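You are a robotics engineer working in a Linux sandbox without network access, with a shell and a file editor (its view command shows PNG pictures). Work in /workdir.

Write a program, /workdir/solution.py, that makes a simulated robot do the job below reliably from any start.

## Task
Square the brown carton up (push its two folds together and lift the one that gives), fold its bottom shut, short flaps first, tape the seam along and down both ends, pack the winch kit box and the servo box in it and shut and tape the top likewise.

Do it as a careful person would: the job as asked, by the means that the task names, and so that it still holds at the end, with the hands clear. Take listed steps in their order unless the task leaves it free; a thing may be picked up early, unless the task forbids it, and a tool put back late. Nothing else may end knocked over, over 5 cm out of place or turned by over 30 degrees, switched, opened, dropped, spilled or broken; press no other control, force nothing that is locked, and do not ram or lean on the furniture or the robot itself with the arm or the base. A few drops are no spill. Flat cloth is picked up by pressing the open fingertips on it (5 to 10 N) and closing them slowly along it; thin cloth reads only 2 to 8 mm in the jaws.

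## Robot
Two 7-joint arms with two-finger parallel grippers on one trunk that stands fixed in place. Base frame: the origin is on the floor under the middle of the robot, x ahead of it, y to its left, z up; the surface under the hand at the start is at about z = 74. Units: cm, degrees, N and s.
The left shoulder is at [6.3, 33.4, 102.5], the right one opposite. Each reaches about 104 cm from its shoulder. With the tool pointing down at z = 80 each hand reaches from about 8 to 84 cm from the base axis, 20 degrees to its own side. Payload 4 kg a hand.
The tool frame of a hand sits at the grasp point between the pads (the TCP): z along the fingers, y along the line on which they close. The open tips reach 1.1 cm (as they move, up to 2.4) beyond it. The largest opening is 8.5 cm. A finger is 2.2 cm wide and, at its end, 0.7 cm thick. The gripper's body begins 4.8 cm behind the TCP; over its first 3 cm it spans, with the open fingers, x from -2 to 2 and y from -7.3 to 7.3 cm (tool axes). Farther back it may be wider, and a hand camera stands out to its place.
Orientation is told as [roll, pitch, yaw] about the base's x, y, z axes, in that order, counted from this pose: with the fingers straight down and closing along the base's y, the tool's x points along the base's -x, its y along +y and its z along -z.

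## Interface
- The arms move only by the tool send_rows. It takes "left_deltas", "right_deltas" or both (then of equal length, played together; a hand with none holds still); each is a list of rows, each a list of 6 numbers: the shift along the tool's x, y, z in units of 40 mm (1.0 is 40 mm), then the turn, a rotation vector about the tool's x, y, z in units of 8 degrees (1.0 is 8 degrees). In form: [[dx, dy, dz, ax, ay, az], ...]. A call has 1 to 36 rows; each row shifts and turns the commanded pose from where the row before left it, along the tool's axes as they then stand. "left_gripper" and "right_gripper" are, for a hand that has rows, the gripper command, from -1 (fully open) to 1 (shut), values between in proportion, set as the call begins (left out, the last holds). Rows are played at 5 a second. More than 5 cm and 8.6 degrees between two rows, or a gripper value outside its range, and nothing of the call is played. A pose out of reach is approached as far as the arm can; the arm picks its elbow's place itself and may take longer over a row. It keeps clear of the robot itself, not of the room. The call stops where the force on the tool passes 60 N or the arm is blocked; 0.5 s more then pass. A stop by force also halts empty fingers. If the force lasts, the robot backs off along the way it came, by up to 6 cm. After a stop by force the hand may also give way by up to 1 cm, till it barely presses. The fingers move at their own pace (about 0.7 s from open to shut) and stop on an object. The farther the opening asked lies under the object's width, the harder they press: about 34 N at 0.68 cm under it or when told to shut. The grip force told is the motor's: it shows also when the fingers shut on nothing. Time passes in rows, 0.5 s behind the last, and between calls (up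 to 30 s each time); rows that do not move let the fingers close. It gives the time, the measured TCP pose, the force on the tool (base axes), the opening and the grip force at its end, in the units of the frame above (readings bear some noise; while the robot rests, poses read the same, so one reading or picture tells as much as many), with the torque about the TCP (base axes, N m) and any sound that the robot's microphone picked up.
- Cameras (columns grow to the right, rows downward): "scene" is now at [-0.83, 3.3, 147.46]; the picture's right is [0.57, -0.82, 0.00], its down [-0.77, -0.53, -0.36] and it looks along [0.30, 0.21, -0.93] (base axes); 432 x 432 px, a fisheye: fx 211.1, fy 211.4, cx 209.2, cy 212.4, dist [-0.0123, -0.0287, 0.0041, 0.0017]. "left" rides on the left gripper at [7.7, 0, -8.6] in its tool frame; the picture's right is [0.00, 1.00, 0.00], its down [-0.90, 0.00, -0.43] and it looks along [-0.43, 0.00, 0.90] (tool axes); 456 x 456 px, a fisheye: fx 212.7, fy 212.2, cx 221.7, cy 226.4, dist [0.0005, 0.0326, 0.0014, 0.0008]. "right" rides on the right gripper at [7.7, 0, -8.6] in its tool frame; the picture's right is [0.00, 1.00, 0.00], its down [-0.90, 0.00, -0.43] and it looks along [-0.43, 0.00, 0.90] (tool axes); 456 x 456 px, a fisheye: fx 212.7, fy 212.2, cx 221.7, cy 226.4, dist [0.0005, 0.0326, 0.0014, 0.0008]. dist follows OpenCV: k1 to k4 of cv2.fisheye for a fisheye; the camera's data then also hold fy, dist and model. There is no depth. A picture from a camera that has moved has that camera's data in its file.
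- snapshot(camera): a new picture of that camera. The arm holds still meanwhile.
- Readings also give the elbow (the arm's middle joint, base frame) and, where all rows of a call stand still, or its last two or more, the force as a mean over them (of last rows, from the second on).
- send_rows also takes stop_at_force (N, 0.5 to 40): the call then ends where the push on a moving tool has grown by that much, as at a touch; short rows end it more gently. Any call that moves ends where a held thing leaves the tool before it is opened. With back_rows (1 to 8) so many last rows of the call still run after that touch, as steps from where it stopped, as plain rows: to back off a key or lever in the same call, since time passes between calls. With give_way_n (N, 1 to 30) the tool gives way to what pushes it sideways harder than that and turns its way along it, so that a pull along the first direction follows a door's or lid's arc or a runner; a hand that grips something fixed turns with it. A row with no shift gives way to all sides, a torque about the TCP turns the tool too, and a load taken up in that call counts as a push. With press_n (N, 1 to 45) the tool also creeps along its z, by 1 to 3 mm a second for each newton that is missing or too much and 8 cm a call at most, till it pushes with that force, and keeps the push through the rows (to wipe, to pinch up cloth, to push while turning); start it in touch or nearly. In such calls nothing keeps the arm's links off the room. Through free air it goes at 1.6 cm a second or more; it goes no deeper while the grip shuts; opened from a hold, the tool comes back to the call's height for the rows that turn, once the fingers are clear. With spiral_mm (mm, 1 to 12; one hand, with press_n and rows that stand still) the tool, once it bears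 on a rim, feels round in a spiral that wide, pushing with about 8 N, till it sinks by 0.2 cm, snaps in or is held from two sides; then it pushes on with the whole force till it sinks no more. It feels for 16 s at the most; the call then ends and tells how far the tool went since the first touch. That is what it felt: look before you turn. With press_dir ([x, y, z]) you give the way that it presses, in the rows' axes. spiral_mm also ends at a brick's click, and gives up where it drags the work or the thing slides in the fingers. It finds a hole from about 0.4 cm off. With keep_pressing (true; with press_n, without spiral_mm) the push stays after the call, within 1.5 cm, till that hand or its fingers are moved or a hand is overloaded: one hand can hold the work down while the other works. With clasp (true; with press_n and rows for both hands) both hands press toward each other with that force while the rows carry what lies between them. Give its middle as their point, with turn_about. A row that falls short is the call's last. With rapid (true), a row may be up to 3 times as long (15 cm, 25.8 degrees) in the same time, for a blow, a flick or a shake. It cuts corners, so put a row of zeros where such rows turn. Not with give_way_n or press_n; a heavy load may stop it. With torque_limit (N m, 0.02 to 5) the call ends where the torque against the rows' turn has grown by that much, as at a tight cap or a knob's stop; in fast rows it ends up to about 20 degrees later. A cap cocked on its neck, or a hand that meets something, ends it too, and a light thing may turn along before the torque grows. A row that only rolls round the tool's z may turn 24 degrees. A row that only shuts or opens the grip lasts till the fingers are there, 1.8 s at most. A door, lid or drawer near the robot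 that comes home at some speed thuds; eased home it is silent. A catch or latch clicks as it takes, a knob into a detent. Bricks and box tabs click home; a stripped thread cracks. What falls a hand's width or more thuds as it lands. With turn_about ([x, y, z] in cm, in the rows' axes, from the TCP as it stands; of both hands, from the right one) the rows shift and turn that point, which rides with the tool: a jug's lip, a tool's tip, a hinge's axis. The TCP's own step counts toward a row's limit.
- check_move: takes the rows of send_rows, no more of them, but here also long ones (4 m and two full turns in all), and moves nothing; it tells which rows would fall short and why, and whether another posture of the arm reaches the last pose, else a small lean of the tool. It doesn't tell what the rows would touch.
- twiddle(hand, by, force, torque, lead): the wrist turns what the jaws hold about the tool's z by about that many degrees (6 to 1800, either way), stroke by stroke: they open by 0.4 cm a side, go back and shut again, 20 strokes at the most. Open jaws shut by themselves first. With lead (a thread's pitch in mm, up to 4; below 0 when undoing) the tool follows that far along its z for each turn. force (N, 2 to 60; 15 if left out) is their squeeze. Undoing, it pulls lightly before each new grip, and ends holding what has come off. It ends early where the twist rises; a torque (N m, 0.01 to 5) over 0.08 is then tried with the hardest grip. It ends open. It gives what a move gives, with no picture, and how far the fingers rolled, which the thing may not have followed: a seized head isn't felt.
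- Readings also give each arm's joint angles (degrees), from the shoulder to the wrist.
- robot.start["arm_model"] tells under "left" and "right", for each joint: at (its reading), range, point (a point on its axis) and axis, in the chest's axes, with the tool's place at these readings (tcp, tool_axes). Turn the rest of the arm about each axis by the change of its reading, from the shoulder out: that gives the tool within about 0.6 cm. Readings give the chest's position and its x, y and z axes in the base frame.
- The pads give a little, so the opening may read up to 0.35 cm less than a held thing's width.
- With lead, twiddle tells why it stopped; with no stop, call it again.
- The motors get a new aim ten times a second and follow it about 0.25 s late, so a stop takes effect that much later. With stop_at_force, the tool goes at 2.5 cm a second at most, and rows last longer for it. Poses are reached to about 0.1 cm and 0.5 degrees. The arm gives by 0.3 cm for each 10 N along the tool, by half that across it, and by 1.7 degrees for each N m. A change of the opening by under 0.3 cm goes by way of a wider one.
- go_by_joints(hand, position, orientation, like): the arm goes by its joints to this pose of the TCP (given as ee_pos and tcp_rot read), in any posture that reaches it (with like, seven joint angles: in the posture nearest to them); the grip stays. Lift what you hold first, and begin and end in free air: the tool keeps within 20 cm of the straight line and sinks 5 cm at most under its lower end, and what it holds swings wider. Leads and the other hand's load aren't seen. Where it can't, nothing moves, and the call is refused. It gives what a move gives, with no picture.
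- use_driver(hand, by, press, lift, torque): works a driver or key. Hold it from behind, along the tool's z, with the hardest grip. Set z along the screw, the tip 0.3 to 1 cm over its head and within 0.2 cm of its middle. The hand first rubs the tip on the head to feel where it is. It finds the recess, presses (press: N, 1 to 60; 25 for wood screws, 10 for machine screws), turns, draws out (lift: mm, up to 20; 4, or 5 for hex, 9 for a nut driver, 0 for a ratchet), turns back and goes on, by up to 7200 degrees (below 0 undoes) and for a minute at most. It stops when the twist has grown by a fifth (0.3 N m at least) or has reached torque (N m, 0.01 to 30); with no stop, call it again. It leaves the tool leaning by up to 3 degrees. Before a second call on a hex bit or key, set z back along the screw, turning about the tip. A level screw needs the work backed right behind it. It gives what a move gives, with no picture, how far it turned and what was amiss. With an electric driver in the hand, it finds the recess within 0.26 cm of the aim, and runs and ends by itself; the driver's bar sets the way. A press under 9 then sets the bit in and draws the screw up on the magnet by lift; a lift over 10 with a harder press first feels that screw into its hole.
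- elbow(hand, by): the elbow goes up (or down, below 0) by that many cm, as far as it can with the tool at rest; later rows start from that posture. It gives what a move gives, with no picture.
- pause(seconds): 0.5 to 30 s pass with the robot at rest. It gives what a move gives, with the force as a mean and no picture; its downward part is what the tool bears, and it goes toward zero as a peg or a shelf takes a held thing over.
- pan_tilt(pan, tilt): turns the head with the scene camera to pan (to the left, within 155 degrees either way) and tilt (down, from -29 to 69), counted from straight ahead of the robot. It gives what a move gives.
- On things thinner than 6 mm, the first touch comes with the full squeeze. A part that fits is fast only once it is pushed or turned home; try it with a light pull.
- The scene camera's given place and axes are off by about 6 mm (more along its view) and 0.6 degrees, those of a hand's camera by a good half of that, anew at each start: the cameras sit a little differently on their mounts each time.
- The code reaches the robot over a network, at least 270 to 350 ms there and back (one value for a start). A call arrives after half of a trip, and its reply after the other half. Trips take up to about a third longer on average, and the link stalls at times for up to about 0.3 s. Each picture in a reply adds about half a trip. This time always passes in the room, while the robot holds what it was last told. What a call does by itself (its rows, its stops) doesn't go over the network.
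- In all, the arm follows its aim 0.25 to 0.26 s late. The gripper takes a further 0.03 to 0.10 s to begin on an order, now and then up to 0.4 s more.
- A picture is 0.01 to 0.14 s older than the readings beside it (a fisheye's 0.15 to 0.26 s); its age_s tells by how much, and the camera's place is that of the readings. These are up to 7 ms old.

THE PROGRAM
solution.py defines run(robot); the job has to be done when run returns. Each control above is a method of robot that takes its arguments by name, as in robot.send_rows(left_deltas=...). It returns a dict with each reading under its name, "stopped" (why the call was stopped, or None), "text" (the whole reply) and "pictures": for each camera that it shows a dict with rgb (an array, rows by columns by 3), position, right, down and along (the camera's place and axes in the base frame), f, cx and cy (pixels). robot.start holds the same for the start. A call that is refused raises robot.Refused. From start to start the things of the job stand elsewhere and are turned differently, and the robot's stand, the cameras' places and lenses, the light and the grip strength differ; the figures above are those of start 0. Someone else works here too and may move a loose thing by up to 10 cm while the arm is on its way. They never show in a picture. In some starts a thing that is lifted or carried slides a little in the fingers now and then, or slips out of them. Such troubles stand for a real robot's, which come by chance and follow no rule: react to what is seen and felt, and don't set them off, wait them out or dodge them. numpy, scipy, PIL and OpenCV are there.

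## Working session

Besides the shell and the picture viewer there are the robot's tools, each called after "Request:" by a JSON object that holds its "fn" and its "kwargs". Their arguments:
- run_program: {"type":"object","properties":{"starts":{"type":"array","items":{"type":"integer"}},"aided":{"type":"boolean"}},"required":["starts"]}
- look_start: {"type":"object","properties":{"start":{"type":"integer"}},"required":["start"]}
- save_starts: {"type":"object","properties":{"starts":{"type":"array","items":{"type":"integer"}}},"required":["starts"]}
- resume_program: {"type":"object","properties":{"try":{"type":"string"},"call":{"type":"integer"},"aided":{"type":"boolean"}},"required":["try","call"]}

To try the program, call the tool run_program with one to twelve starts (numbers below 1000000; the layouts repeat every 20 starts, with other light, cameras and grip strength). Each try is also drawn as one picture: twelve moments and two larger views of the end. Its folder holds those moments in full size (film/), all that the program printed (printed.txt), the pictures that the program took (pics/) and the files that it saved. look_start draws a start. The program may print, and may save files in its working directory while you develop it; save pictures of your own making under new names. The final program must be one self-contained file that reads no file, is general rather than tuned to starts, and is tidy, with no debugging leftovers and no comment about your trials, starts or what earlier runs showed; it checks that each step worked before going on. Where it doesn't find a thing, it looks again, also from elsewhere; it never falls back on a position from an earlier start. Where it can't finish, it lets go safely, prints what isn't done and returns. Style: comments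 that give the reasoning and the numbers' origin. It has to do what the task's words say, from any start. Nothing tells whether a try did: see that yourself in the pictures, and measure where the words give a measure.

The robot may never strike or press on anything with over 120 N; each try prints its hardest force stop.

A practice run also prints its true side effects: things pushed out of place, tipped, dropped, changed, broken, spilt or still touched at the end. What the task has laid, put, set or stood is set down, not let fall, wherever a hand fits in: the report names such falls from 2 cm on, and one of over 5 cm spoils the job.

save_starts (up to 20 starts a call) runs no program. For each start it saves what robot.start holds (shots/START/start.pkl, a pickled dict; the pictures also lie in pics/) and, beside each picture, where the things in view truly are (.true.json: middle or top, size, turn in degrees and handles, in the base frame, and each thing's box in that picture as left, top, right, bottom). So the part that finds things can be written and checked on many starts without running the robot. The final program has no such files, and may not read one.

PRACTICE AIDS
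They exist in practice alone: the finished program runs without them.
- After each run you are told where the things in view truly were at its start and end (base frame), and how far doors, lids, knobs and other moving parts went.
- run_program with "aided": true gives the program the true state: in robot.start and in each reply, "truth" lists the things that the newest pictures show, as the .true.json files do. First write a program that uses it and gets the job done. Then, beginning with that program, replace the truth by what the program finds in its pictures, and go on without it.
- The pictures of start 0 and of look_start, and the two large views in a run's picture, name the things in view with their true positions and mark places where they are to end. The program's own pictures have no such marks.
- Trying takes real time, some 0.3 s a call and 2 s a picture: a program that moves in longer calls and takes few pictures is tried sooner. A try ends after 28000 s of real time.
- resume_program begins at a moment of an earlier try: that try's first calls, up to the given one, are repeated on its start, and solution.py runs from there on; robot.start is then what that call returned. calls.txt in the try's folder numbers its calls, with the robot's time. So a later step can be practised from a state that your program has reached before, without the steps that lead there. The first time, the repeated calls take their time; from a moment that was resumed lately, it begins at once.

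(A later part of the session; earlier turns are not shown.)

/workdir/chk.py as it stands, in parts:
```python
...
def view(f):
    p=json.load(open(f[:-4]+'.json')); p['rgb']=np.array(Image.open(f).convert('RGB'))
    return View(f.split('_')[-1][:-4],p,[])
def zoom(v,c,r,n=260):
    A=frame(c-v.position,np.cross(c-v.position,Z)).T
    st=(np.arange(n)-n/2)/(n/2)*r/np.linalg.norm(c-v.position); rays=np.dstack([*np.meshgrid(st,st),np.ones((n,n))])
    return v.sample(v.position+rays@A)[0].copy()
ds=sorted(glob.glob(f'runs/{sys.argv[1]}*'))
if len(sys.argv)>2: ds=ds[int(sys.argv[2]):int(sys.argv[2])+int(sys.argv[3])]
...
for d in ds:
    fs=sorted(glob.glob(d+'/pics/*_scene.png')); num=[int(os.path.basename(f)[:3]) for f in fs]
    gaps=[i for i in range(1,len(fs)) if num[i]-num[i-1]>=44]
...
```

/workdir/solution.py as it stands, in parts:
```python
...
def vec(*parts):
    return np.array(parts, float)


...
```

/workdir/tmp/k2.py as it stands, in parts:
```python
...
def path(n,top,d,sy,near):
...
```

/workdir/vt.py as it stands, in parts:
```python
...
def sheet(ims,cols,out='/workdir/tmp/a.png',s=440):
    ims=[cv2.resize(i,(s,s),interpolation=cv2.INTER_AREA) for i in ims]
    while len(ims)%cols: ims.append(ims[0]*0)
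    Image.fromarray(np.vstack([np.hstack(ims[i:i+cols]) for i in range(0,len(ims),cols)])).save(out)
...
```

View /workdir/tmp/c1.png

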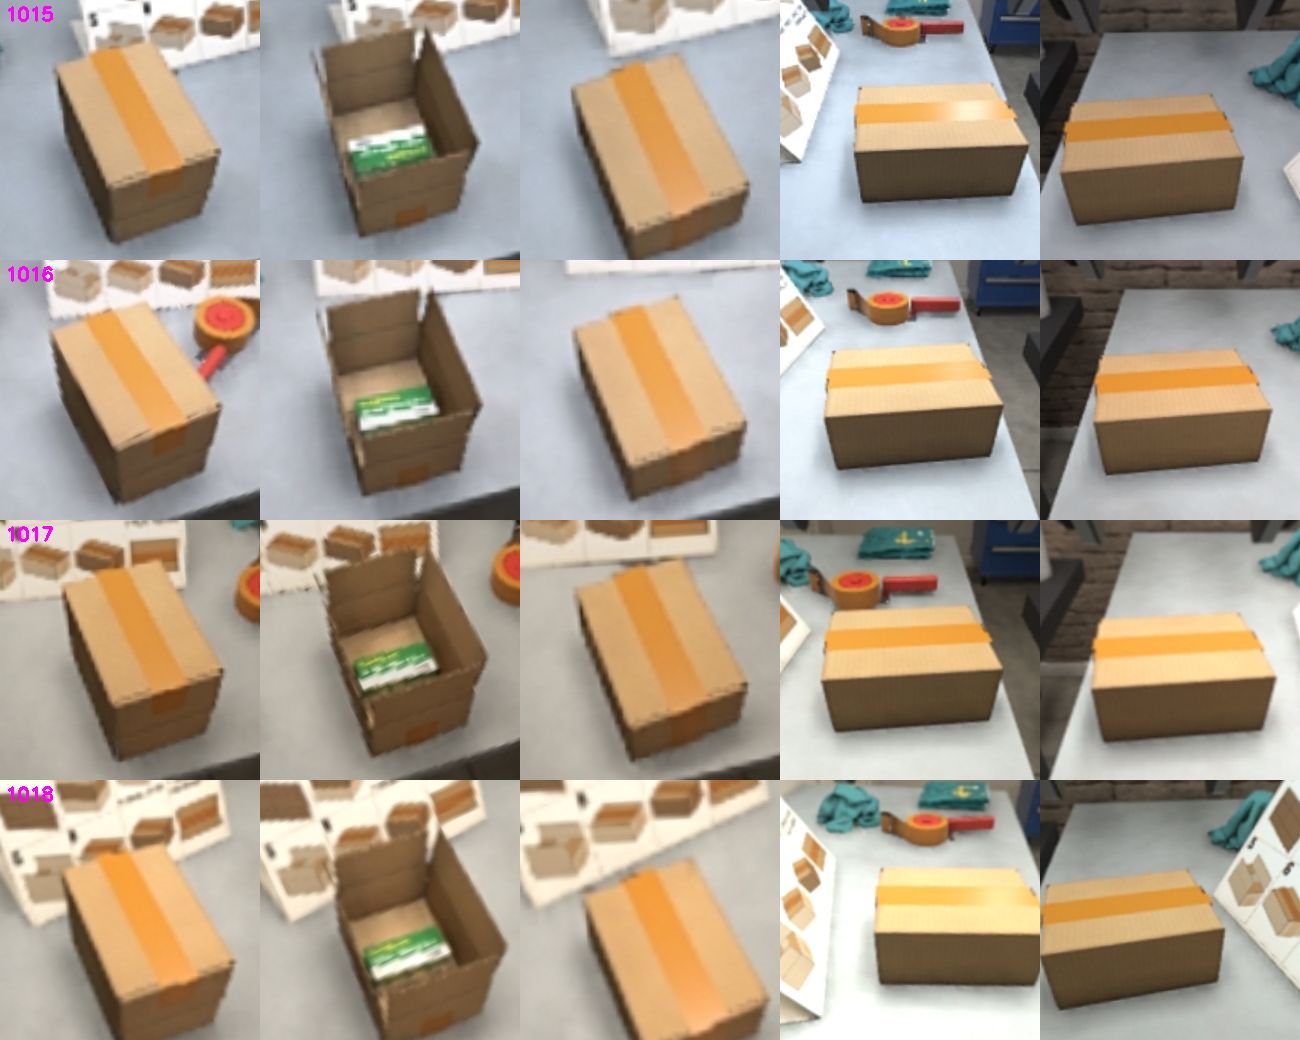

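View /workdir/tmp/c2.png

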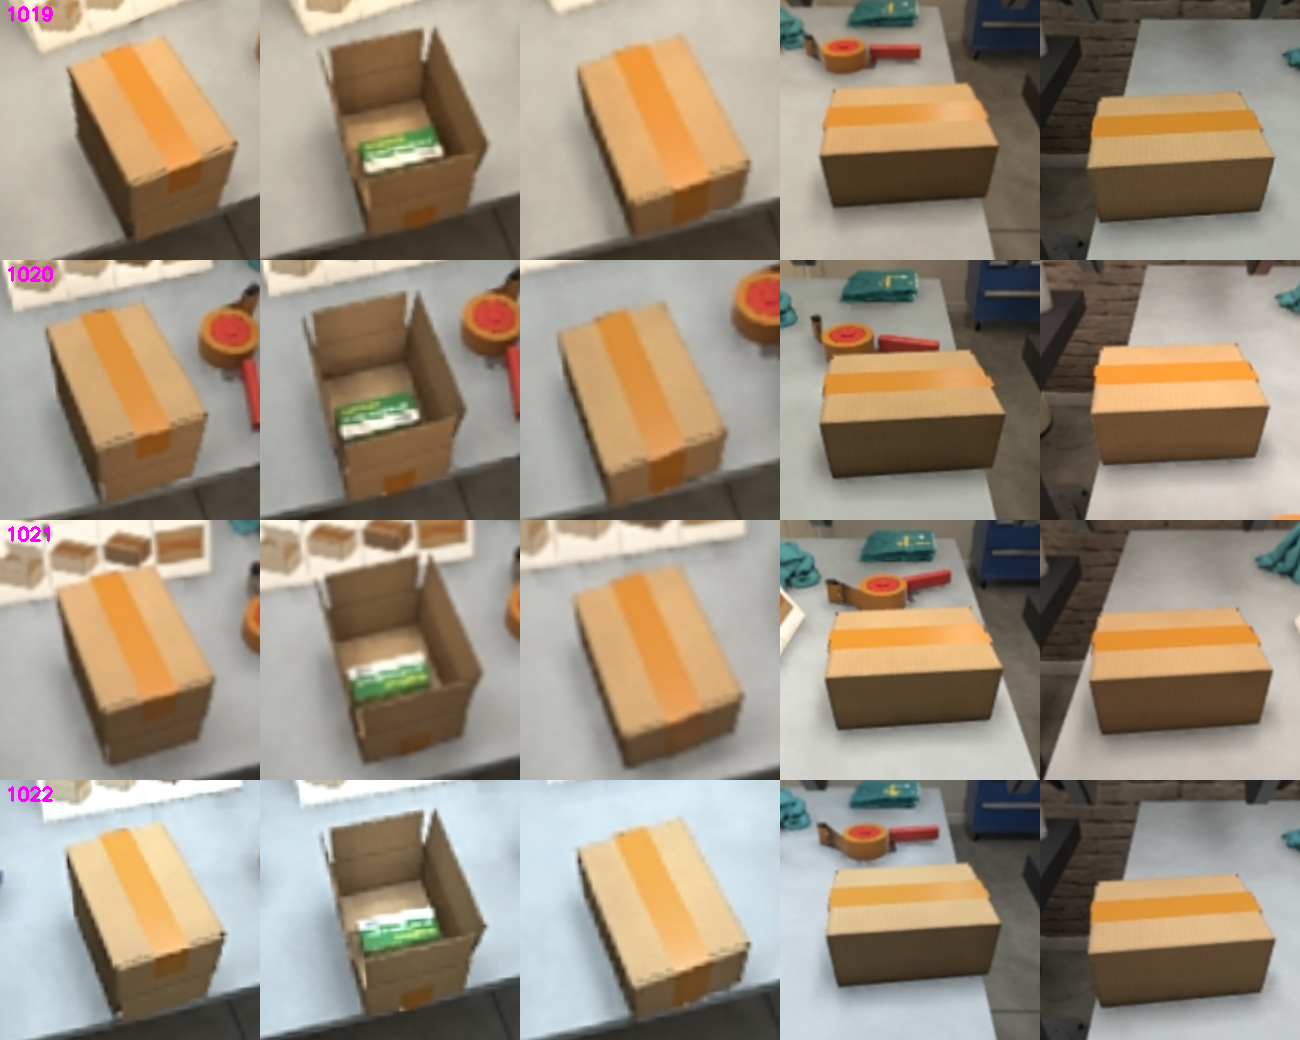

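View /workdir/tmp/c3.png

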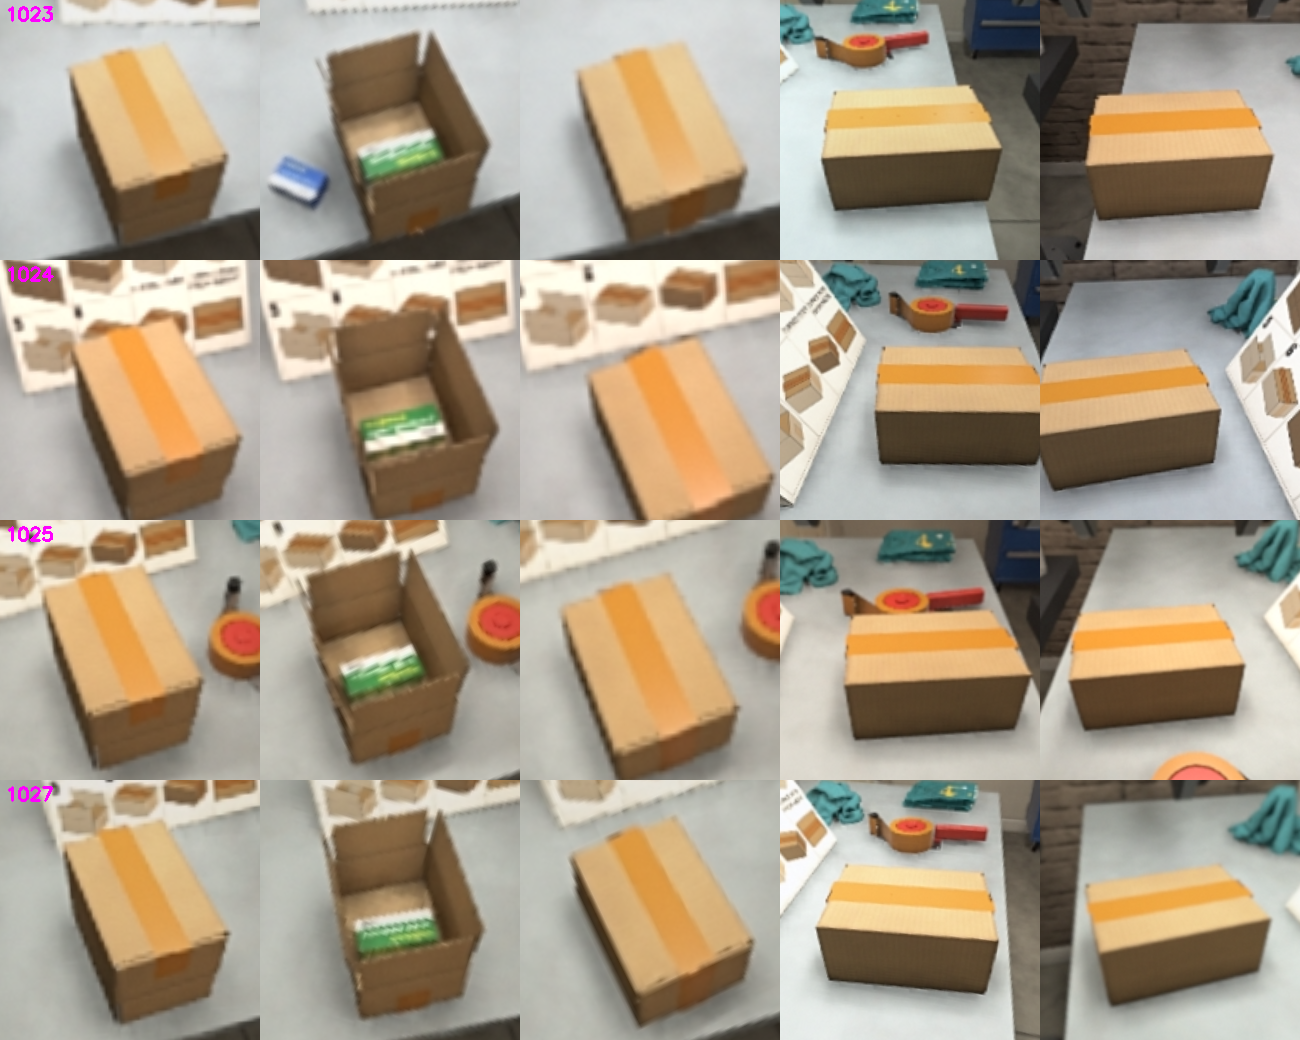

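```bash
cd /workdir && cat > chk2.py <<'EOF'
#!/usr/bin/env python3
"""chk2.py RUN: the packed carton just before the top strip"""
import sys,json,os; sys.path.insert(0,'/workdir')
exec(open('chk.py').read().split("ds=sorted")[0])
ims=[]
for d in sorted(glob.glob(f'runs/{sys.argv[1]}*')):
    fs=sorted(glob.glob(d+'/pics/*_scene.png')); c=vec(45,-13,82)
    blue=[]
    for f in fs[-14:]:
        z=zoom(view(f),c,8,100).astype(int); blue.append(((z[...,2]>z[...,0]+60)&(z[...,2]>z[...,1]+30)).sum())
    z=zoom(view(fs[-14:][int(np.argmax(blue))]),c,17); cv2.putText(z,d[-4:],(5,20),0,.6,(255,0,255),2); ims.append(z)
sheet(ims,6,s=210)
EOF
chmod +x chk2.py; ./chk2.py 083; cp tmp/a.png tmp/c1.png; for s in 1016 1017 1023 1027 1025; do echo == $s; cat runs/083_start$s/printed.txt; done; sed -n '/    def pack/,/^def run/p' solution.py
```

```text
== 1016
Trouble: the load slipped out of the hand.
Done: the carton is packed and taped.
== 1017
Trouble: the load slipped out of the hand.
Done: the carton is packed and taped.
== 1023
Trouble: the load slipped out of the hand.
Done: the carton is packed and taped.
== 1027
Trouble: the carton sprang back to 74 degrees.
Trouble: the load slipped out of the hand.
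Trouble: the winch kit box is not seen.
Trouble: the load slipped out of the hand.
Done: the carton is packed and taped.
== 1025
Trouble: a finger met the winch kit box.
Done: the carton is packed and taped.
    def pack(self, box, on):
        """Sets a box crosswise in the middle, where the short flaps can swing down past it."""
        hands = self.hands
        # The hand spans 5.5 cm behind the fingers and 8.4 toward the camera: centre that span.
        ahead = 1.45

        def inside(way):
            place = self.carton._replace(yaw=self.carton.yaw + 90).turned_near(way)
            pose = shifted(self.box_grasp(box, place, ahead), (CARD + on) * Z)
            return [Pose(at_height(pose.p, TABLE + 26), pose.R), pose]

        def carry(place):
            """Up and beside the carton. The camera then turns to the side that it is nearer to."""
            grasp = self.box_grasp(box, place, ahead)
            return ([shifted(grasp, 7 * Z), Pose(self.bench.point(along=27, up=26), grasp.R)]
                    + inside(math.copysign(90, wrap(place.yaw))))

        def packed():
            """Whether a patch of the box's colour, a quarter of its top, shows in the carton."""
            sight = self.eyes.look()
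            self.find_carton(sight=sight)
            return sight.colour_inside(box.shape.colour, self.carton) > box.length * box.width / 8

        if not (self.tries and packed()):
            place = self.pick(box, ahead, carry)
            hands.move({LEFT: carry(place)[:2]}, step=2)
            self.find_carton(sight=self.eyes.look("scene", RIGHT))
            over, down = carry(place)[2:]
            hands.move({LEFT: over}, step=2, turn=6)
            self.set_down(LEFT, down, box.width + 1.2)
            hands.move({LEFT: over}, step=1.5)
            self.withdraw({LEFT: 0 * Z})
            self.watch()
            if not packed():
                raise Trouble(f"the {box.shape.name} is not seen in the carton")

    # ---- the tape gun

    def seam(self):
        """The flaps add one thickness of card; a shut bottom gives as much under the roller."""
        return Seam(self.carton, rim_height(True) + CARD if self.on_flaps else rim_height(False))

    def gun_path(self, poses, step, turn):
        return through(self.hands.aim[RIGHT], *map(holding, poses),
                       step=step, turn=turn, pivot=HELD_ROLLER)

    def steer(self, poses, step=3.0, turn=6.0, **options):
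        """Moves the gun through these poses of its own."""
        return self.hands.play({RIGHT: self.gun_path(poses, step, turn)}, **options)

    def over_seam(self):
        """Where the gun waits: 3 cm higher than the tips of the half-open flaps."""
        return self.seam().pose(10, 9, 84)

    def take_gun(self):
        hands, seam = self.hands, self.seam()
        for _ in range(4):
            seen = self.gun
            poses = raising(seen, self.bench) + [self.over_seam(), seam.pose(13, -5, 84),
                                                 seam.pose(-11, 1, 78), seam.pose(-12, -3, 44),
                                                 seam.pose(-13, -5, 55)]
            # Less aslant than at the grasp, the hand's camera sees the whole gun.
            above = Pose(seen.point(*GRASP) + 16 * Z, gun_axes(seen.yaw, -15) @ GRIP)
            hands.reach({RIGHT: [above] + list(map(holding, poses))}, {RIGHT: 5.5})
            if self.find_gun(self.eyes.look("scene", RIGHT)).distance(seen) < 2.5:
                break
        seen = self.gun
        flat, *rolled, hanging = raising(seen, self.bench)
        hands.move({RIGHT: Pose(seen.point(*GRASP) + 7 * Z, gun_axes(seen.yaw, -15) @ GRIP)})
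        if self.find_gun(self.eyes.look("scene", RIGHT)).distance(seen) > 1.5:
            raise Trouble("the tape gun has been moved")
        hands.move({RIGHT: shifted(holding(flat), 5 * Z)})
        if hands.move({RIGHT: holding(flat)}, step=0.5, stop_at_force=5):
            raise Trouble("a finger met the tape gun")
        self.grip(RIGHT, (HANDLE - 0.4, HANDLE + 0.4), "tape gun")
        self.gun_home = self.gun_home or seen
        self.put_back = self.put_gun_back
        seated = self.eyes.view(RIGHT)
        self.steer(rolled, 2, 4)
        self.steer([shifted(rolled[-1], 6 * Z), hanging])
        return seated

    def lift_gun(self):
        """Off the carton and up; tape that is not cut tears on the way."""
        seam, gun = self.seam(), held_gun(self.hands.pose(RIGHT))
        s, up = seam.where(gun)
        if abs((gun.p - seam.middle) @ seam.across) > 5 or up > 8:
            return
        self.hands.at_rest(RIGHT)
        slope = max(math.degrees(math.asin(-gun.R[2, 0])), 44)
        if up < 0 and abs(s) > LENGTH / 2 - 2:
            s += math.copysign(2.5, s)
            self.steer([seam.pose(s, up, slope), seam.pose(s, 2, slope)], 1.5, 4)
        self.steer([seam.pose(np.clip(s, -12, 15), 9, 80)], 1.5, 4)

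    def put_gun_back(self):
        hands = self.hands
        flat, *rolled, hanging = raising(self.gun_home, self.bench)
        here = held_gun(hands.pose(RIGHT))
        if np.linalg.norm((here.p - self.carton.point())[:2]) < 22:
            top = self.over_seam().p[2]
            self.steer([Pose(at_height(pose.p, top), pose.R) for pose in (here, hanging)])
        self.steer([shifted(rolled[-1], 8 * Z), shifted(rolled[-1], 4 * Z)], 2, 4)
        self.steer(rolled[-1:], 0.5, stop_at_force=4)
        self.steer(rolled[::-1] + [flat], 2, 4)
        hands.loaded.discard(RIGHT)
        self.gun = self.gun_home
        hands.jaws({RIGHT: 5.5})
        self.withdraw({RIGHT: 5 * Z}, 22)

    # ---- a dropped tape gun

    def find_fallen_gun(self):
        sight = self.overview()
        spot = sight.patch(fallen_gun(True))
        for aside in (-9, 9):
            self.hands.reach({RIGHT: [from_above(spot.point(-4, aside, 32), -X)]})
            sight.views.append(self.eyes.view(RIGHT))
        return sight.gun_at_rest()

    def come_down(self, plans, gap):
        """Lowers the right hand to the start of the plan that suits it best; gives the rest."""
        hands = self.hands
        above, first, *rest = max(([shifted(plan[0], 14 * Z)] + plan for plan in plans),
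                                  key=lambda poses: hands.lasting(RIGHT, poses)[0])
        hands.reach({RIGHT: [above, first, *rest]}, {RIGHT: gap})
        hands.move({RIGHT: shifted(first, 6 * Z)})
        if hands.move({RIGHT: first}, step=0.5, stop_at_force=5):
            raise Trouble("a finger met the tape gun")
        return rest

    def take_home(self, path, gap):
        """Carries the gun along the path and lets go wherever it comes to bear at the end."""
        def finish():
            hands.move({RIGHT: path[nearest(path[:-1], hands.pose(RIGHT)):-1]}, step=2.5, turn=6)
            self.set_down(RIGHT, path[-1], gap, math.inf)
            self.withdraw({RIGHT: -9 * path[-1].R[:, 2]}, 22)

        hands, self.put_back = self.hands, finish
        finish()

    def draw_gun_home(self, gun):
        """A flat gun's tail may lie too near the carton for the hand. So it is taken by the head
        of its handle and drawn along the table."""
        hands, home = self.hands, self.gun_home
        ends = ((at_height(gun.p + gun.R @ GRASP, TABLE + GRASP[2]), self.gun.yaw),
                (home.point(*GRASP) + 0.2 * Z, home.yaw))
        # Less aslant than for taping, the camera clears the side plate too, should that be up.
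        path = self.come_down([[Pose(point, gun_axes(yaw, -8) @ GRIP) for point, yaw in ends]], 5.5)
        hands.jaws({RIGHT: SHUT})
        if abs(hands.gap(RIGHT) - HANDLE) > 1:
            raise Trouble("the tape gun is not in the fingers")
        hands.move({RIGHT: path}, step=1.5, turn=4)
        hands.jaws({RIGHT: 5.5})
        self.withdraw({RIGHT: 5 * Z}, 22)

    def swing_gun_home(self, gun):
        """A flat gun, held by its tail, swings between the pads. So it can be stood on its head,
        carried hanging and laid down with its plate below. It swings about the very fingertips:
        they have to be on the handle's middle line, or it rolls out."""
        home, yaw = self.gun_home, heading_of(gun.R[:, 0])
        turn = wrap(home.yaw - yaw + (180 if gun.R[2, 2] < 0 else 0))
        up = tail_arc(gun.p + gun.R @ TAIL, yaw)
        down = tail_arc(home.point(*TAIL) + 0.5 * Z, home.yaw)[::-1]
        up, down = up + [up[-1] + 6 * Z], [down[0] + 6 * Z] + down[:-3] + down[-1:]

        def plan(sign):
            # Leaning at first, the pads' friction tips the head to the side where it is to lie.
            axes = [from_above(point, sign * heading(yaw)).R for point in up]
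            axes += [frame(home.along * sin(lean) - Z * cos(lean), sign * heading(yaw + turn))
                     for lean in np.linspace(40, -10, len(down))]
            return [putting(point, R, 2.0 * Z) for point, R in zip(up + down, axes)]

        path = self.come_down(map(plan, (1, -1)), 5.5)
        # Some 12 N carry its 4.4 N, and leave it hanging within 20 degrees of plumb.
        self.grip(RIGHT, (HANDLE - 0.2, HANDLE + 1.3), "tape gun", HANDLE - 0.36)
        self.take_home(path, 5.5)

    def carry_gun_home(self, gun):
        """A gun on edge balances across its roll. It is turned well away from the carton and set
        down leaning by 45 degrees, twice what it takes to settle on its plate."""
        home, yaw, grip = self.gun_home, heading_of(gun.R[:, 0]), ROLL_RADIUS + 2.5
        start, turn = gun.p + gun.R @ ROLL + 2.5 * Z, wrap(home.yaw - yaw)
        plate_side = math.copysign(1, gun.R[2, 1]) * home.across
        tilt = rot(np.cross(Z, plate_side), 45)
        foot = home.point(*ROLL[:2]) - ROLL_RADIUS * plate_side
        end = foot + tilt @ (grip * Z - 2.5 * plate_side)
        spot = vec(end[0], min(end[1], self.bench.y - 32), TABLE + grip + 10)

        def plan(turn):
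            # The camera is over the handle, for the roller stands higher than the roll.
            axes = [frame(-Z, -heading(yaw + by)) for by in np.linspace(0, turn, 5)]
            return ([Pose(start + up * Z, axes[0]) for up in (0, 10)]
                    + [Pose(spot, R) for R in axes]
                    + [Pose(end + up * Z, tilt @ axes[-1]) for up in (8, 0)])

        path = self.come_down(map(plan, (turn, turn - math.copysign(360, turn))), OPEN)
        self.grip(RIGHT, (4.4, 7), "tape gun")
        self.take_home(path, OPEN)

    def fetch_gun(self):
        """Sees to it that the gun lies on its plate, where it was first found."""
        for _ in range(5):
            gun = self.find_fallen_gun()
            self.gun, hub_up = Place(*gun.p[:2], heading_of(gun.R[:, 0])), gun.R[2, 2]
            turned = abs(wrap(self.gun.yaw - self.gun_home.yaw))
            in_place = self.gun.distance(self.gun_home) < 4.5 and turned < 25
            if in_place and hub_up > 0.95:
                return
            if abs(hub_up) < 0.7:
                self.carry_gun_home(gun)
            elif in_place or abs(hub_up) < 0.95 or turned > 120 or self.gun.y > self.carton.y - 10:
                # It lies upside down or on something, or would sweep the carton if drawn.
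                self.swing_gun_home(gun)
            else:
                self.draw_gun_home(gun)
        raise Trouble("the tape gun does not lie in its place")

    # ---- taping

    def hold_poses(self, seam):
        """Open left fingertips on the flaps, the hand leaning out of the gun's way: first a finger
        on each flap, near the seam's end; then both on the left flap, by its hinge; then away."""
        def hold(point, inward, lean, gap):
            pose = putting(point, leaning(inward, lean), vec(1.1, 0, tip_length(gap)))
            return Pose(pose.p, pose.R @ rot(Z, 180))

        aside = hold(seam.middle + 5.8 * seam.across, -seam.across, 35, 7)
        # The half-open flaps' tips are 2.5 cm from the seam; both fingers land outside them.
        astride = hold(seam.middle - 6.5 * seam.along + 0.5 * seam.across,
                       heading(seam.yaw - 35), 20, 8)
        return [astride, aside, shifted(aside, 3 * Z), shifted(aside, 12 * Z + 10 * seam.across)]

    def roller(self, seam):
        return seam.where(held_gun(self.hands.pose(RIGHT)))

    def bear(self, seam, push, force, give):
        """Brings the roller to bear on a face that gives by so much; tells where it touched.

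        The push builds up by only 1 mm a second for each newton missing, and rolling off too
        early would tear the tape.
        """
        hands = self.hands
        if not hands.shift({RIGHT: 3.5 * push}, step=0.25, stop_at_force=2.5):
            raise Trouble("the roller did not meet the carton")
        touch = self.roller(seam)
        hands.press(RIGHT, [shifted(hands.aim[RIGHT], give * push)] * 14, push, force)
        return touch

    def roll(self, seam, s, up, slope, push, force, step=0.4):
        """Rolls to s or up, whichever is given, pressing the roller on along push.

        Tells whether the tape was heard to rip off its roll, which it does every 2.3 cm.
        """
        hands, now, before = self.hands, self.roller(seam), self.hands.count("rip")
        goal = seam.pose(now[0] if s is None else s, now[1] if up is None else up, slope)
        hands.press(RIGHT, self.gun_path([goal], step, 3), push, force)
        if (held_gun(hands.pose(RIGHT)).p - goal.p) @ push > 2.5 or hands.gap(RIGHT) > HANDLE + 0.8:
            raise Trouble("the roller has left its way")
        return hands.count("rip") > before

    def hold_flaps(self):
        """With the gun waiting behind the carton, the left hand presses both long flaps down."""
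        hands, seam = self.hands, self.seam()
        astride, aside, *leaving = self.hold_poses(seam)
        self.steer([self.over_seam(), seam.pose(15, 9, 86)])
        hands.reach({LEFT: [shifted(astride, 12 * Z + 18 * seam.across), shifted(astride, 12 * Z),
                            astride, aside, *leaving, self.watch_pose(LEFT)]}, {LEFT: 8})
        seen = self.carton
        self.still_there("scene", LEFT)
        # The roller has to stay within 1 cm of the seam: the mean of two looks errs less.
        self.carton = glide(seen, self.carton, 3)[1]
        astride = self.hold_poses(self.seam())[0]
        hands.move({LEFT: [shifted(astride, 12 * Z), shifted(astride, 6 * Z)]})
        hands.move({LEFT: astride}, step=0.4, stop_at_force=14)
        hands.press(LEFT, [hands.aim[LEFT]] * 4, -Z, 14, keep_pressing=True)

    def lay_strip(self):
        """One strip: up the far wall, along the seam toward the robot and down the near wall.

        Tape sticks where the roller presses with about 5 N, and bridges 2 cm without. Pushed
        across its length, the gun pries the fingers open (at 5 cm times the grip force), so it
        points at each face as nearly as the room round the carton allows.
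        """
        hands, seam = self.hands, self.seam()
        along, across, radius = seam.along, seam.across, ROLLER_RADIUS
        _, aside, *leaving = self.hold_poses(seam)
        self.steer([seam.pose(14.5, -1, 86), seam.pose(13.6, -LEG, 86)], 2)
        far = self.bear(seam, -along, 7, 0.6)[0] - radius
        if abs(far - LENGTH / 2) > 1.5:
            raise Trouble("the far wall is not where it was seen")
        near = far - LENGTH - CARD + 0.1
        # A tear at either very end of the strip does no harm.
        self.roll(seam, None, 0.8 - LEG, 86, -along, 7)
        hands.heard.clear()
        stuck = [self.roll(seam, None, -0.5, 86, -along, 7)]
        hands.shift({RIGHT: 2.8 * Z}, step=0.5)
        hands.at_rest(RIGHT)
        # It lands well inside the edge, or the push would squeeze it back off.
        self.steer([seam.pose(far - 1.3, 2.3, 82)], 0.5)
        self.bear(seam, -Z, 8, 0)
        self.roll(seam, far - 6.8, None, 82, -Z, 8, 0.6)

        # These 7 cm of tape hold the flaps, so the left hand can leave the seam.
        hands.jaws({LEFT: OPEN})
        hands.shift({LEFT: 5 * Z}, step=1.5)
        hands.move({LEFT: [shifted(hands.aim[LEFT], 12 * across + 3 * Z),
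                           shifted(aside, 5 * Z + 5 * across), shifted(aside, Z)]},
                   {LEFT: 7}, step=3)
        hands.press(LEFT, [hands.aim[LEFT]] * 7, -Z, 14, keep_pressing=True)
        hands.press(RIGHT, [hands.aim[RIGHT]] * 6, -Z, 8)
        # In three stretches, for a call tells of four sounds at most.
        stuck += [self.roll(seam, s, None, slope, -Z, 8, 0.6)
                  for s, slope in np.linspace((far - 6.8, 82), (near + 0.5, 78), 4)[1:]]

        # The carton's height is known, so the roller's tells how the gun sits in the fingers.
        seam.slid = self.roller(seam)[1] - radius
        # In a hop round the edge, past the lip that the long flaps' ends make there.
        hands.shift({RIGHT: 0.9 * Z}, step=0.5)
        hands.at_rest(RIGHT)
        for slope in (24, 29, 34, 39, 44):
            hop = [seam.pose(near - 1, 1.6, 50), seam.pose(near - 1.9, 0.3, slope),
                   seam.pose(near - 1.9, -1.4, slope)]
            if hands.reaches(RIGHT, self.gun_path(hop + [shifted(hop[-1], -4 * Z)], 2, 6)):
                break
        self.steer(hop, 1.5, 5)
        self.bear(seam, along, 7, 0.3)
        stuck.append(self.roll(seam, None, 0.8 - LEG, slope, along, 7))
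        torn = hands.count("snap")
        self.roll(seam, None, -LEG, slope, along, 7)

        # At a slope of about 50 degrees the blade meets the wall and cuts.
        hands.heard.clear()
        for slope in (44, *range(49, 66, 4)):
            self.roll(seam, None, None, slope, along, 5, 1.0)
            if hands.count("snap"):
                self.taped = all(stuck) and not torn
                break
        self.lift_gun()
        hands.move({LEFT: leaving}, step=1.5)
        self.watch(LEFT)

    def tape(self):
        goal = self.seam_place()
        self.forms = {a: standing_carton(self.on_flaps, 95, a) for a in (45, 90)}
        if not self.tries:
            self.taped = False
        elif self.gun_home:
            self.fetch_gun()
            self.watch()
            self.find_carton()
        if not self.taped:
            if self.carton.distance(goal) > 3 or abs(self.carton.yaw - goal.yaw) > 8:
                height = rim_height(self.on_flaps) - 2.5
                self.carry("long", (height, height), goal, 0, LEVEL_CLASP)
            seated = self.take_gun()
            self.hold_flaps()
            if swapped_share(seated, self.eyes.view(RIGHT)) > 0.25:
                raise Trouble("the tape gun has slid in the fingers")
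            self.lay_strip()
            self.put_gun_back()
            self.watch()
            self.find_carton()
        self.taped = self.taped and self.form == 90
        if not self.taped:
            raise Trouble("the strip of tape is not whole")
        self.expect(95, 90)

    # ---- the whole

    def steps(self):
        def shut(end):
            return [(f"fold the {end}'s short flaps", self.fold_short),
                    ("turn the seam toward the robot", lambda: self.swivel(self.seam_place())),
                    (f"fold the {end}'s long flaps", self.fold_long),
                    (f"tape the {end}", self.tape)]

        return ([("find the things", self.survey), ("square the carton up", self.square_up),
                 ("stand the carton up", self.stand_up)]
                + shut("bottom")
                + [("turn the carton over", self.turn_over),
                   ("spread the flaps", self.spread_flaps),
                   ("pack the winch kit box", lambda: self.pack(WINCH, 0.0)),
                   ("pack the servo box", lambda: self.pack(SERVO, WINCH.height)),
                   ("turn the short flaps toward the hands",
                    lambda: self.swivel(self.bench._replace(yaw=-90)))]
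                + shut("top"))

    def let_go(self):
        """Brings both hands clear from wherever a step broke off; a load is put down first."""
        hands = self.hands
        if RIGHT in hands.loaded:
            self.lift_gun()
        for hand in sorted(set(BOTH) - hands.loaded):
            if hands.gap(hand) > 0.15 and hands.reading[hand + "_grip_force"] > 5:
                hands.jaws({hand: min(hands.gap(hand) + 2, OPEN)})
            try:
                self.withdraw({hand: -4 * hands.pose(hand).R[:, 2]})
            except Trouble:
                # At the end of its reach, a hand can only rise with its wrist drawn in.
                p, R = hands.pose(hand)
                hands.move({hand: from_above(at_height(p, TABLE + 31), R[:, 0], hand)}, step=2)
        if hands.loaded:
            self.put_back()
        if self.bench:
            self.watch()

    def attempt(self, step):
        """Does a step; after a mishap it clears the hands, looks afresh and begins again."""
        for self.tries in range(TRIES):
            try:
                if self.tries and self.bench:
                    self.let_go()
                    self.find_carton()
                step()
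                return True
            except Trouble as trouble:
                print(f"Trouble: {trouble}.")
        return False

    def give_up(self):
        """Leaves the hands empty and clear; what cannot be put back is set down where it is."""
        hands = self.hands
        with suppress(Trouble):
            return self.let_go()
        for hand in sorted(hands.loaded):
            with suppress(Trouble):
                hands.move({hand: Pose(at_height(hands.aim[hand].p, TABLE + 3), hands.aim[hand].R)},
                           step=0.5, stop_at_force=5)
                hands.loaded.discard(hand)
                hands.jaws({hand: OPEN})
        with suppress(Trouble):
            self.withdraw({hand: 3 * Z for hand in BOTH})


def run(robot):
```

View /workdir/tmp/c1.png

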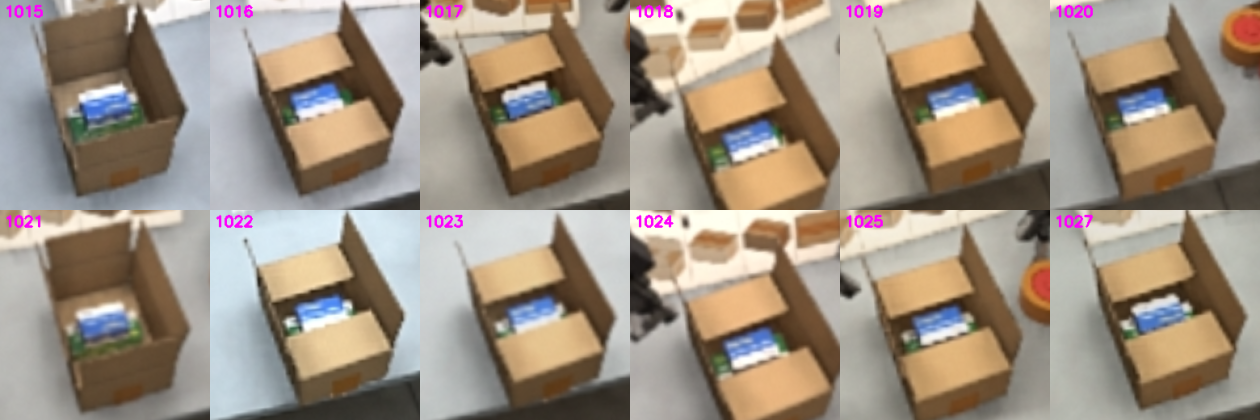

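Request:
{"fn": "run_program", "kwargs": {"starts": [1008,1009,1010,1011,1012,1013,1014,1026,1028,1029,1030,1031]}}

```text
start 1008: the program ran to its end; ended at 837 s after 369 calls; force stops 0; side effects: none; picture: runs/084_start1008/film.png
truly, at the start (base frame, cm): brown carton middle [49.6, 1.4, 74.2], turned -94.0 degrees; winch kit box middle [33.9, 28.1, 76.2], turned -65.0 degrees; brown carton inside top [45.1, 1.7, 81.8], turned -94.0 degrees; servo box middle [55.6, 27.2, 75.8], turned -74.0 degrees; brown carton back wall middle [48.5, -13.6, 75.1], turned to 178.0 degrees (shut 90.0, open 0.0); brown carton back bottom flap middle [39.6, -12.9, 75.1], turned to 0.0 degrees (shut 90.0, open 0.0); brown carton back top flap middle [57.3, -14.2, 75.1], turned to 0.0 degrees (shut 90.0, open 0.0); brown carton front bottom flap middle [40.7, 2.0, 74.2], turned to 0.0 degrees (shut 90.0, open 0.0); brown carton left wall middle [49.9, 4.9, 74.8], turned to 2.0 degrees (shut 90.0, open 0.0); brown carton left bottom flap middle [41.4, 5.5, 74.8], turned to 0.0 degrees (shut 90.0, open 0.0); brown carton front top flap middle [58.5, 0.7, 74.2], turned to 0.0 degrees (shut 90.0, open 0.0); brown carton left top flap middle [58.3, 4.2, 74.8], turned to 0.0 degrees (shut 90.0, open 0.0); teal club t-shirt middle [75.1, 33.1, 77.8]; carton leaflet middle [78.7, -9.9, 87.3], turned -107.0 degrees
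truly, at the end (base frame, cm): brown carton middle [42.0, -22.2, 79.2], turned -175.0 degrees; brown carton front top flap middle [41.7, -18.4, 84.3], turned to 90.3 degrees (shut 90.0, open 0.0); brown carton back top flap middle [40.6, -10.7, 84.3], turned to 90.4 degrees (shut 90.0, open 0.0); red tape gun middle [45.4, -45.6, 76.9], turned 18.0 degrees; brown carton back wall middle [40.3, -6.9, 79.2], turned to 91.3 degrees (shut 90.0, open 0.0); brown carton left top flap middle [48.5, -13.9, 83.6], turned to 94.1 degrees (shut 90.0, open 0.0); brown carton right top flap middle [33.8, -15.1, 83.8], turned to 92.3 degrees (shut 90.0, open 0.0); brown carton left wall middle [52.3, -13.5, 79.2], turned to 88.7 degrees (shut 90.0, open 0.0); brown carton right wall middle [30.0, -15.6, 79.2], turned to 88.7 degrees (shut 90.0, open 0.0)
truly, parts that move: brown carton back wall turns from 90 (shut) to 0 (open) degrees: 178 at the start, 45.8 to 178 on the way, 91.3 at the end; brown carton back bottom flap turns from 90 (shut) to 0 (open) degrees: 0 at the start, -1.5 to 90.5 on the way, 90.2 at the end; brown carton back top flap turns from 90 (shut) to 0 (open) degrees: 0 at the start, -6.7 to 90.4 on the way, 90.4 at the end; brown carton front bottom flap turns from 90 (shut) to 0 (open) degrees: 0 at the start, -1.5 to 90.5 on the way, 90.1 at the end; brown carton left wall turns from 90 (shut) to 0 (open) degrees: 2 at the start, 2 to 134.2 on the way, 88.7 at the end; brown carton left bottom flap turns from 90 (shut) to 0 (open) degrees: 0 at the start, 0 to 171.6 on the way, 90.1 at the end; brown carton front top flap turns from 90 (shut) to 0 (open) degrees: 0 at the start, -6.6 to 90.5 on the way, 90.3 at the end; brown carton left top flap turns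 from 90 (shut) to 0 (open) degrees: 0 at the start, 0 to 172 on the way, 94.1 at the end
Done: the carton is packed and taped.

start 1009: the program ran to its end; ended at 881 s after 403 calls; force stops 0; side effects: none; picture: runs/084_start1009/film.png
truly, at the start (base frame, cm): brown carton middle [49.3, -5.7, 74.2], turned -89.0 degrees; winch kit box middle [34.0, 11.0, 76.2], turned -11.0 degrees; brown carton inside top [44.9, -5.7, 81.8], turned -89.0 degrees; servo box middle [42.3, 20.9, 75.8], turned 145.0 degrees; brown carton back wall middle [49.5, -20.6, 75.1], turned to 178.0 degrees (shut 90.0, open 0.0); brown carton back bottom flap middle [40.6, -20.8, 75.1], turned to 0.0 degrees (shut 90.0, open 0.0); brown carton back top flap middle [58.4, -20.5, 75.1], turned to 0.0 degrees (shut 90.0, open 0.0); teal club t-shirt middle [75.1, 28.2, 77.8]; red tape gun middle [44.6, -47.5, 76.9], turned 24.0 degrees; brown carton left wall middle [49.3, -2.1, 74.8], turned to 2.0 degrees (shut 90.0, open 0.0); brown carton front bottom flap middle [40.4, -5.8, 74.2], turned to 0.0 degrees (shut 90.0, open 0.0); brown carton front top flap middle [58.2, -5.5, 74.2], turned to 0.0 degrees (shut 90.0, open 0.0); brown carton left top flap middle [57.8, -2.0, 74.8], turned to 0.0 degrees (shut 90.0, open 0.0); carton leaflet middle [78.7, -16.4, 87.3], turned -85.0 degrees; brown carton left bottom flap middle [40.8, -2.3, 74.8], turned to 0.0 degrees (shut 90.0, open 0.0)
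truly, at the end (base frame, cm): brown carton middle [42.5, -21.5, 79.2], turned -175.0 degrees; brown carton back top flap middle [41.6, -10.0, 84.3], turned to 90.3 degrees (shut 90.0, open 0.0); brown carton front top flap middle [42.2, -17.7, 84.3], turned to 90.3 degrees (shut 90.0, open 0.0); red tape gun middle [44.5, -47.5, 76.9], turned 24.0 degrees; brown carton back wall middle [41.3, -6.2, 79.2], turned to 90.0 degrees (shut 90.0, open 0.0); brown carton left top flap middle [49.3, -13.2, 83.9], turned to 90.2 degrees (shut 90.0, open 0.0); brown carton right top flap middle [34.6, -14.4, 83.7], turned to 93.1 degrees (shut 90.0, open 0.0); brown carton left wall middle [53.1, -12.9, 79.2], turned to 90.0 degrees (shut 90.0, open 0.0); brown carton right wall middle [30.8, -14.7, 79.2], turned to 90.0 degrees (shut 90.0, open 0.0)
truly, parts that move: brown carton back wall turns from 90 (shut) to 0 (open) degrees: 178 at the start, 45 to 178 on the way, 90 at the end; brown carton back bottom flap turns from 90 (shut) to 0 (open) degrees: 0 at the start, -1.4 to 90.4 on the way, 90.1 at the end; brown carton back top flap turns from 90 (shut) to 0 (open) degrees: 0 at the start, -7 to 90.4 on the way, 90.3 at the end; brown carton left wall turns from 90 (shut) to 0 (open) degrees: 2 at the start, 2 to 135 on the way, 90 at the end; brown carton front bottom flap turns from 90 (shut) to 0 (open) degrees: 0 at the start, -1.5 to 90.4 on the way, 90 at the end; brown carton front top flap turns from 90 (shut) to 0 (open) degrees: 0 at the start, -6.9 to 90.4 on the way, 90.3 at the end; brown carton left top flap turns from 90 (shut) to 0 (open) degrees: 0 at the start, 0 to 165.6 on the way, 90.2 at the end; brown carton left bottom flap turns from 90 (shut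) to 0 (open) degrees: 0 at the start, 0 to 172 on the way, 90.8 at the end
Trouble: the short flaps did not go down.
Done: the carton is packed and taped.

start 1010: the program ran to its end; ended at 1197 s after 534 calls; force stops 0; side effects: none; picture: runs/084_start1010/film.png
truly, at the start (base frame, cm): brown carton middle [35.5, -1.2, 74.2], turned -66.0 degrees; winch kit box middle [38.3, 20.2, 76.2], turned -20.0 degrees; brown carton inside top [31.4, -3.0, 81.8], turned -66.0 degrees; servo box middle [42.9, 33.4, 75.8], turned -145.0 degrees; carton leaflet middle [68.3, -6.6, 87.3], turned -76.0 degrees; brown carton back top flap middle [49.6, -11.4, 75.1], turned to 0.0 degrees (shut 90.0, open 0.0); brown carton back wall middle [41.5, -14.9, 75.1], turned to 178.0 degrees (shut 90.0, open 0.0); brown carton front top flap middle [43.6, 2.4, 74.2], turned to 0.0 degrees (shut 90.0, open 0.0); brown carton left top flap middle [41.9, 5.4, 74.8], turned to 0.0 degrees (shut 90.0, open 0.0); brown carton back bottom flap middle [33.3, -18.5, 75.1], turned to 0.0 degrees (shut 90.0, open 0.0); brown carton left wall middle [34.1, 2.1, 74.8], turned to 2.0 degrees (shut 90.0, open 0.0); teal club t-shirt middle [70.1, 33.2, 77.8]; brown carton front bottom flap middle [27.3, -4.7, 74.2], turned to 0.0 degrees (shut 90.0, open 0.0); brown carton left bottom flap middle [26.3, -1.3, 74.8], turned to 0.0 degrees (shut 90.0, open 0.0); red tape gun middle [43.5, -43.2, 76.9], turned -4.0 degrees
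truly, at the end (base frame, cm): brown carton middle [38.8, -22.0, 79.2], turned -175.0 degrees; red tape gun middle [44.1, -43.2, 76.9], turned -3.0 degrees; brown carton front top flap middle [38.5, -18.2, 84.3], turned to 90.3 degrees (shut 90.0, open 0.0); brown carton back top flap middle [37.3, -10.6, 84.3], turned to 90.3 degrees (shut 90.0, open 0.0); brown carton left top flap middle [45.3, -13.9, 83.7], turned to 93.1 degrees (shut 90.0, open 0.0); brown carton back wall middle [37.0, -6.8, 79.2], turned to 92.1 degrees (shut 90.0, open 0.0); carton leaflet middle [68.3, -6.6, 87.3], turned -76.0 degrees; brown carton left wall middle [49.0, -13.4, 79.2], turned to 87.9 degrees (shut 90.0, open 0.0); brown carton right wall middle [26.8, -15.4, 79.2], turned to 87.9 degrees (shut 90.0, open 0.0); teal club t-shirt middle [70.4, -55.6, 77.5]; teal club t-shirt middle [70.1, 33.2, 77.8]
truly, parts that move: brown carton back top flap turns from 90 (shut) to 0 (open) degrees: 0 at the start, -7.7 to 90.4 on the way, 90.3 at the end; brown carton back wall turns from 90 (shut) to 0 (open) degrees: 178 at the start, 45 to 178 on the way, 92.1 at the end; brown carton front top flap turns from 90 (shut) to 0 (open) degrees: 0 at the start, -7.6 to 90.4 on the way, 90.3 at the end; brown carton left top flap turns from 90 (shut) to 0 (open) degrees: 0 at the start, 0 to 170.4 on the way, 93.1 at the end; brown carton back bottom flap turns from 90 (shut) to 0 (open) degrees: 0 at the start, -1.4 to 90.4 on the way, 90.1 at the end; brown carton left wall turns from 90 (shut) to 0 (open) degrees: 2 at the start, 2 to 135 on the way, 87.9 at the end; brown carton front bottom flap turns from 90 (shut) to 0 (open) degrees: 0 at the start, -1.5 to 90.4 on the way, 90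 at the end; brown carton left bottom flap turns from 90 (shut) to 0 (open) degrees: 0 at the start, 0 to 172 on the way, 90.7 at the end
Trouble: the strip of tape is not whole.
Trouble: the strip of tape is not whole.
Done: the carton is packed and taped.

start 1011: the program ran to its end; ended at 899 s after 409 calls; force stops 0; side effects: none; picture: runs/084_start1011/film.png
truly, at the start (base frame, cm): brown carton middle [49.5, -6.0, 74.2], turned -90.0 degrees; winch kit box middle [44.1, 12.8, 76.2], turned 60.0 degrees; brown carton inside top [45.0, -6.0, 81.8], turned -90.0 degrees; servo box middle [62.6, 25.0, 75.8], turned 70.0 degrees; brown carton back wall middle [49.5, -21.0, 75.1], turned to 178.0 degrees (shut 90.0, open 0.0); brown carton back bottom flap middle [40.6, -21.0, 75.1], turned to 0.0 degrees (shut 90.0, open 0.0); brown carton back top flap middle [58.4, -21.0, 75.1], turned to 0.0 degrees (shut 90.0, open 0.0); brown carton front bottom flap middle [40.6, -6.0, 74.2], turned to 0.0 degrees (shut 90.0, open 0.0); brown carton front top flap middle [58.4, -6.0, 74.2], turned to 0.0 degrees (shut 90.0, open 0.0); red tape gun middle [50.5, -46.4, 76.9], turned 0.0 degrees; brown carton left wall middle [49.5, -2.5, 74.8], turned to 2.0 degrees (shut 90.0, open 0.0); brown carton left bottom flap middle [41.0, -2.5, 74.8], turned to 0.0 degrees (shut 90.0, open 0.0); brown carton left top flap middle [58.0, -2.5, 74.8], turned to 0.0 degrees (shut 90.0, open 0.0); carton leaflet middle [77.5, -13.5, 87.3], turned -90.0 degrees; teal club t-shirt middle [80.1, 28.2, 77.8]
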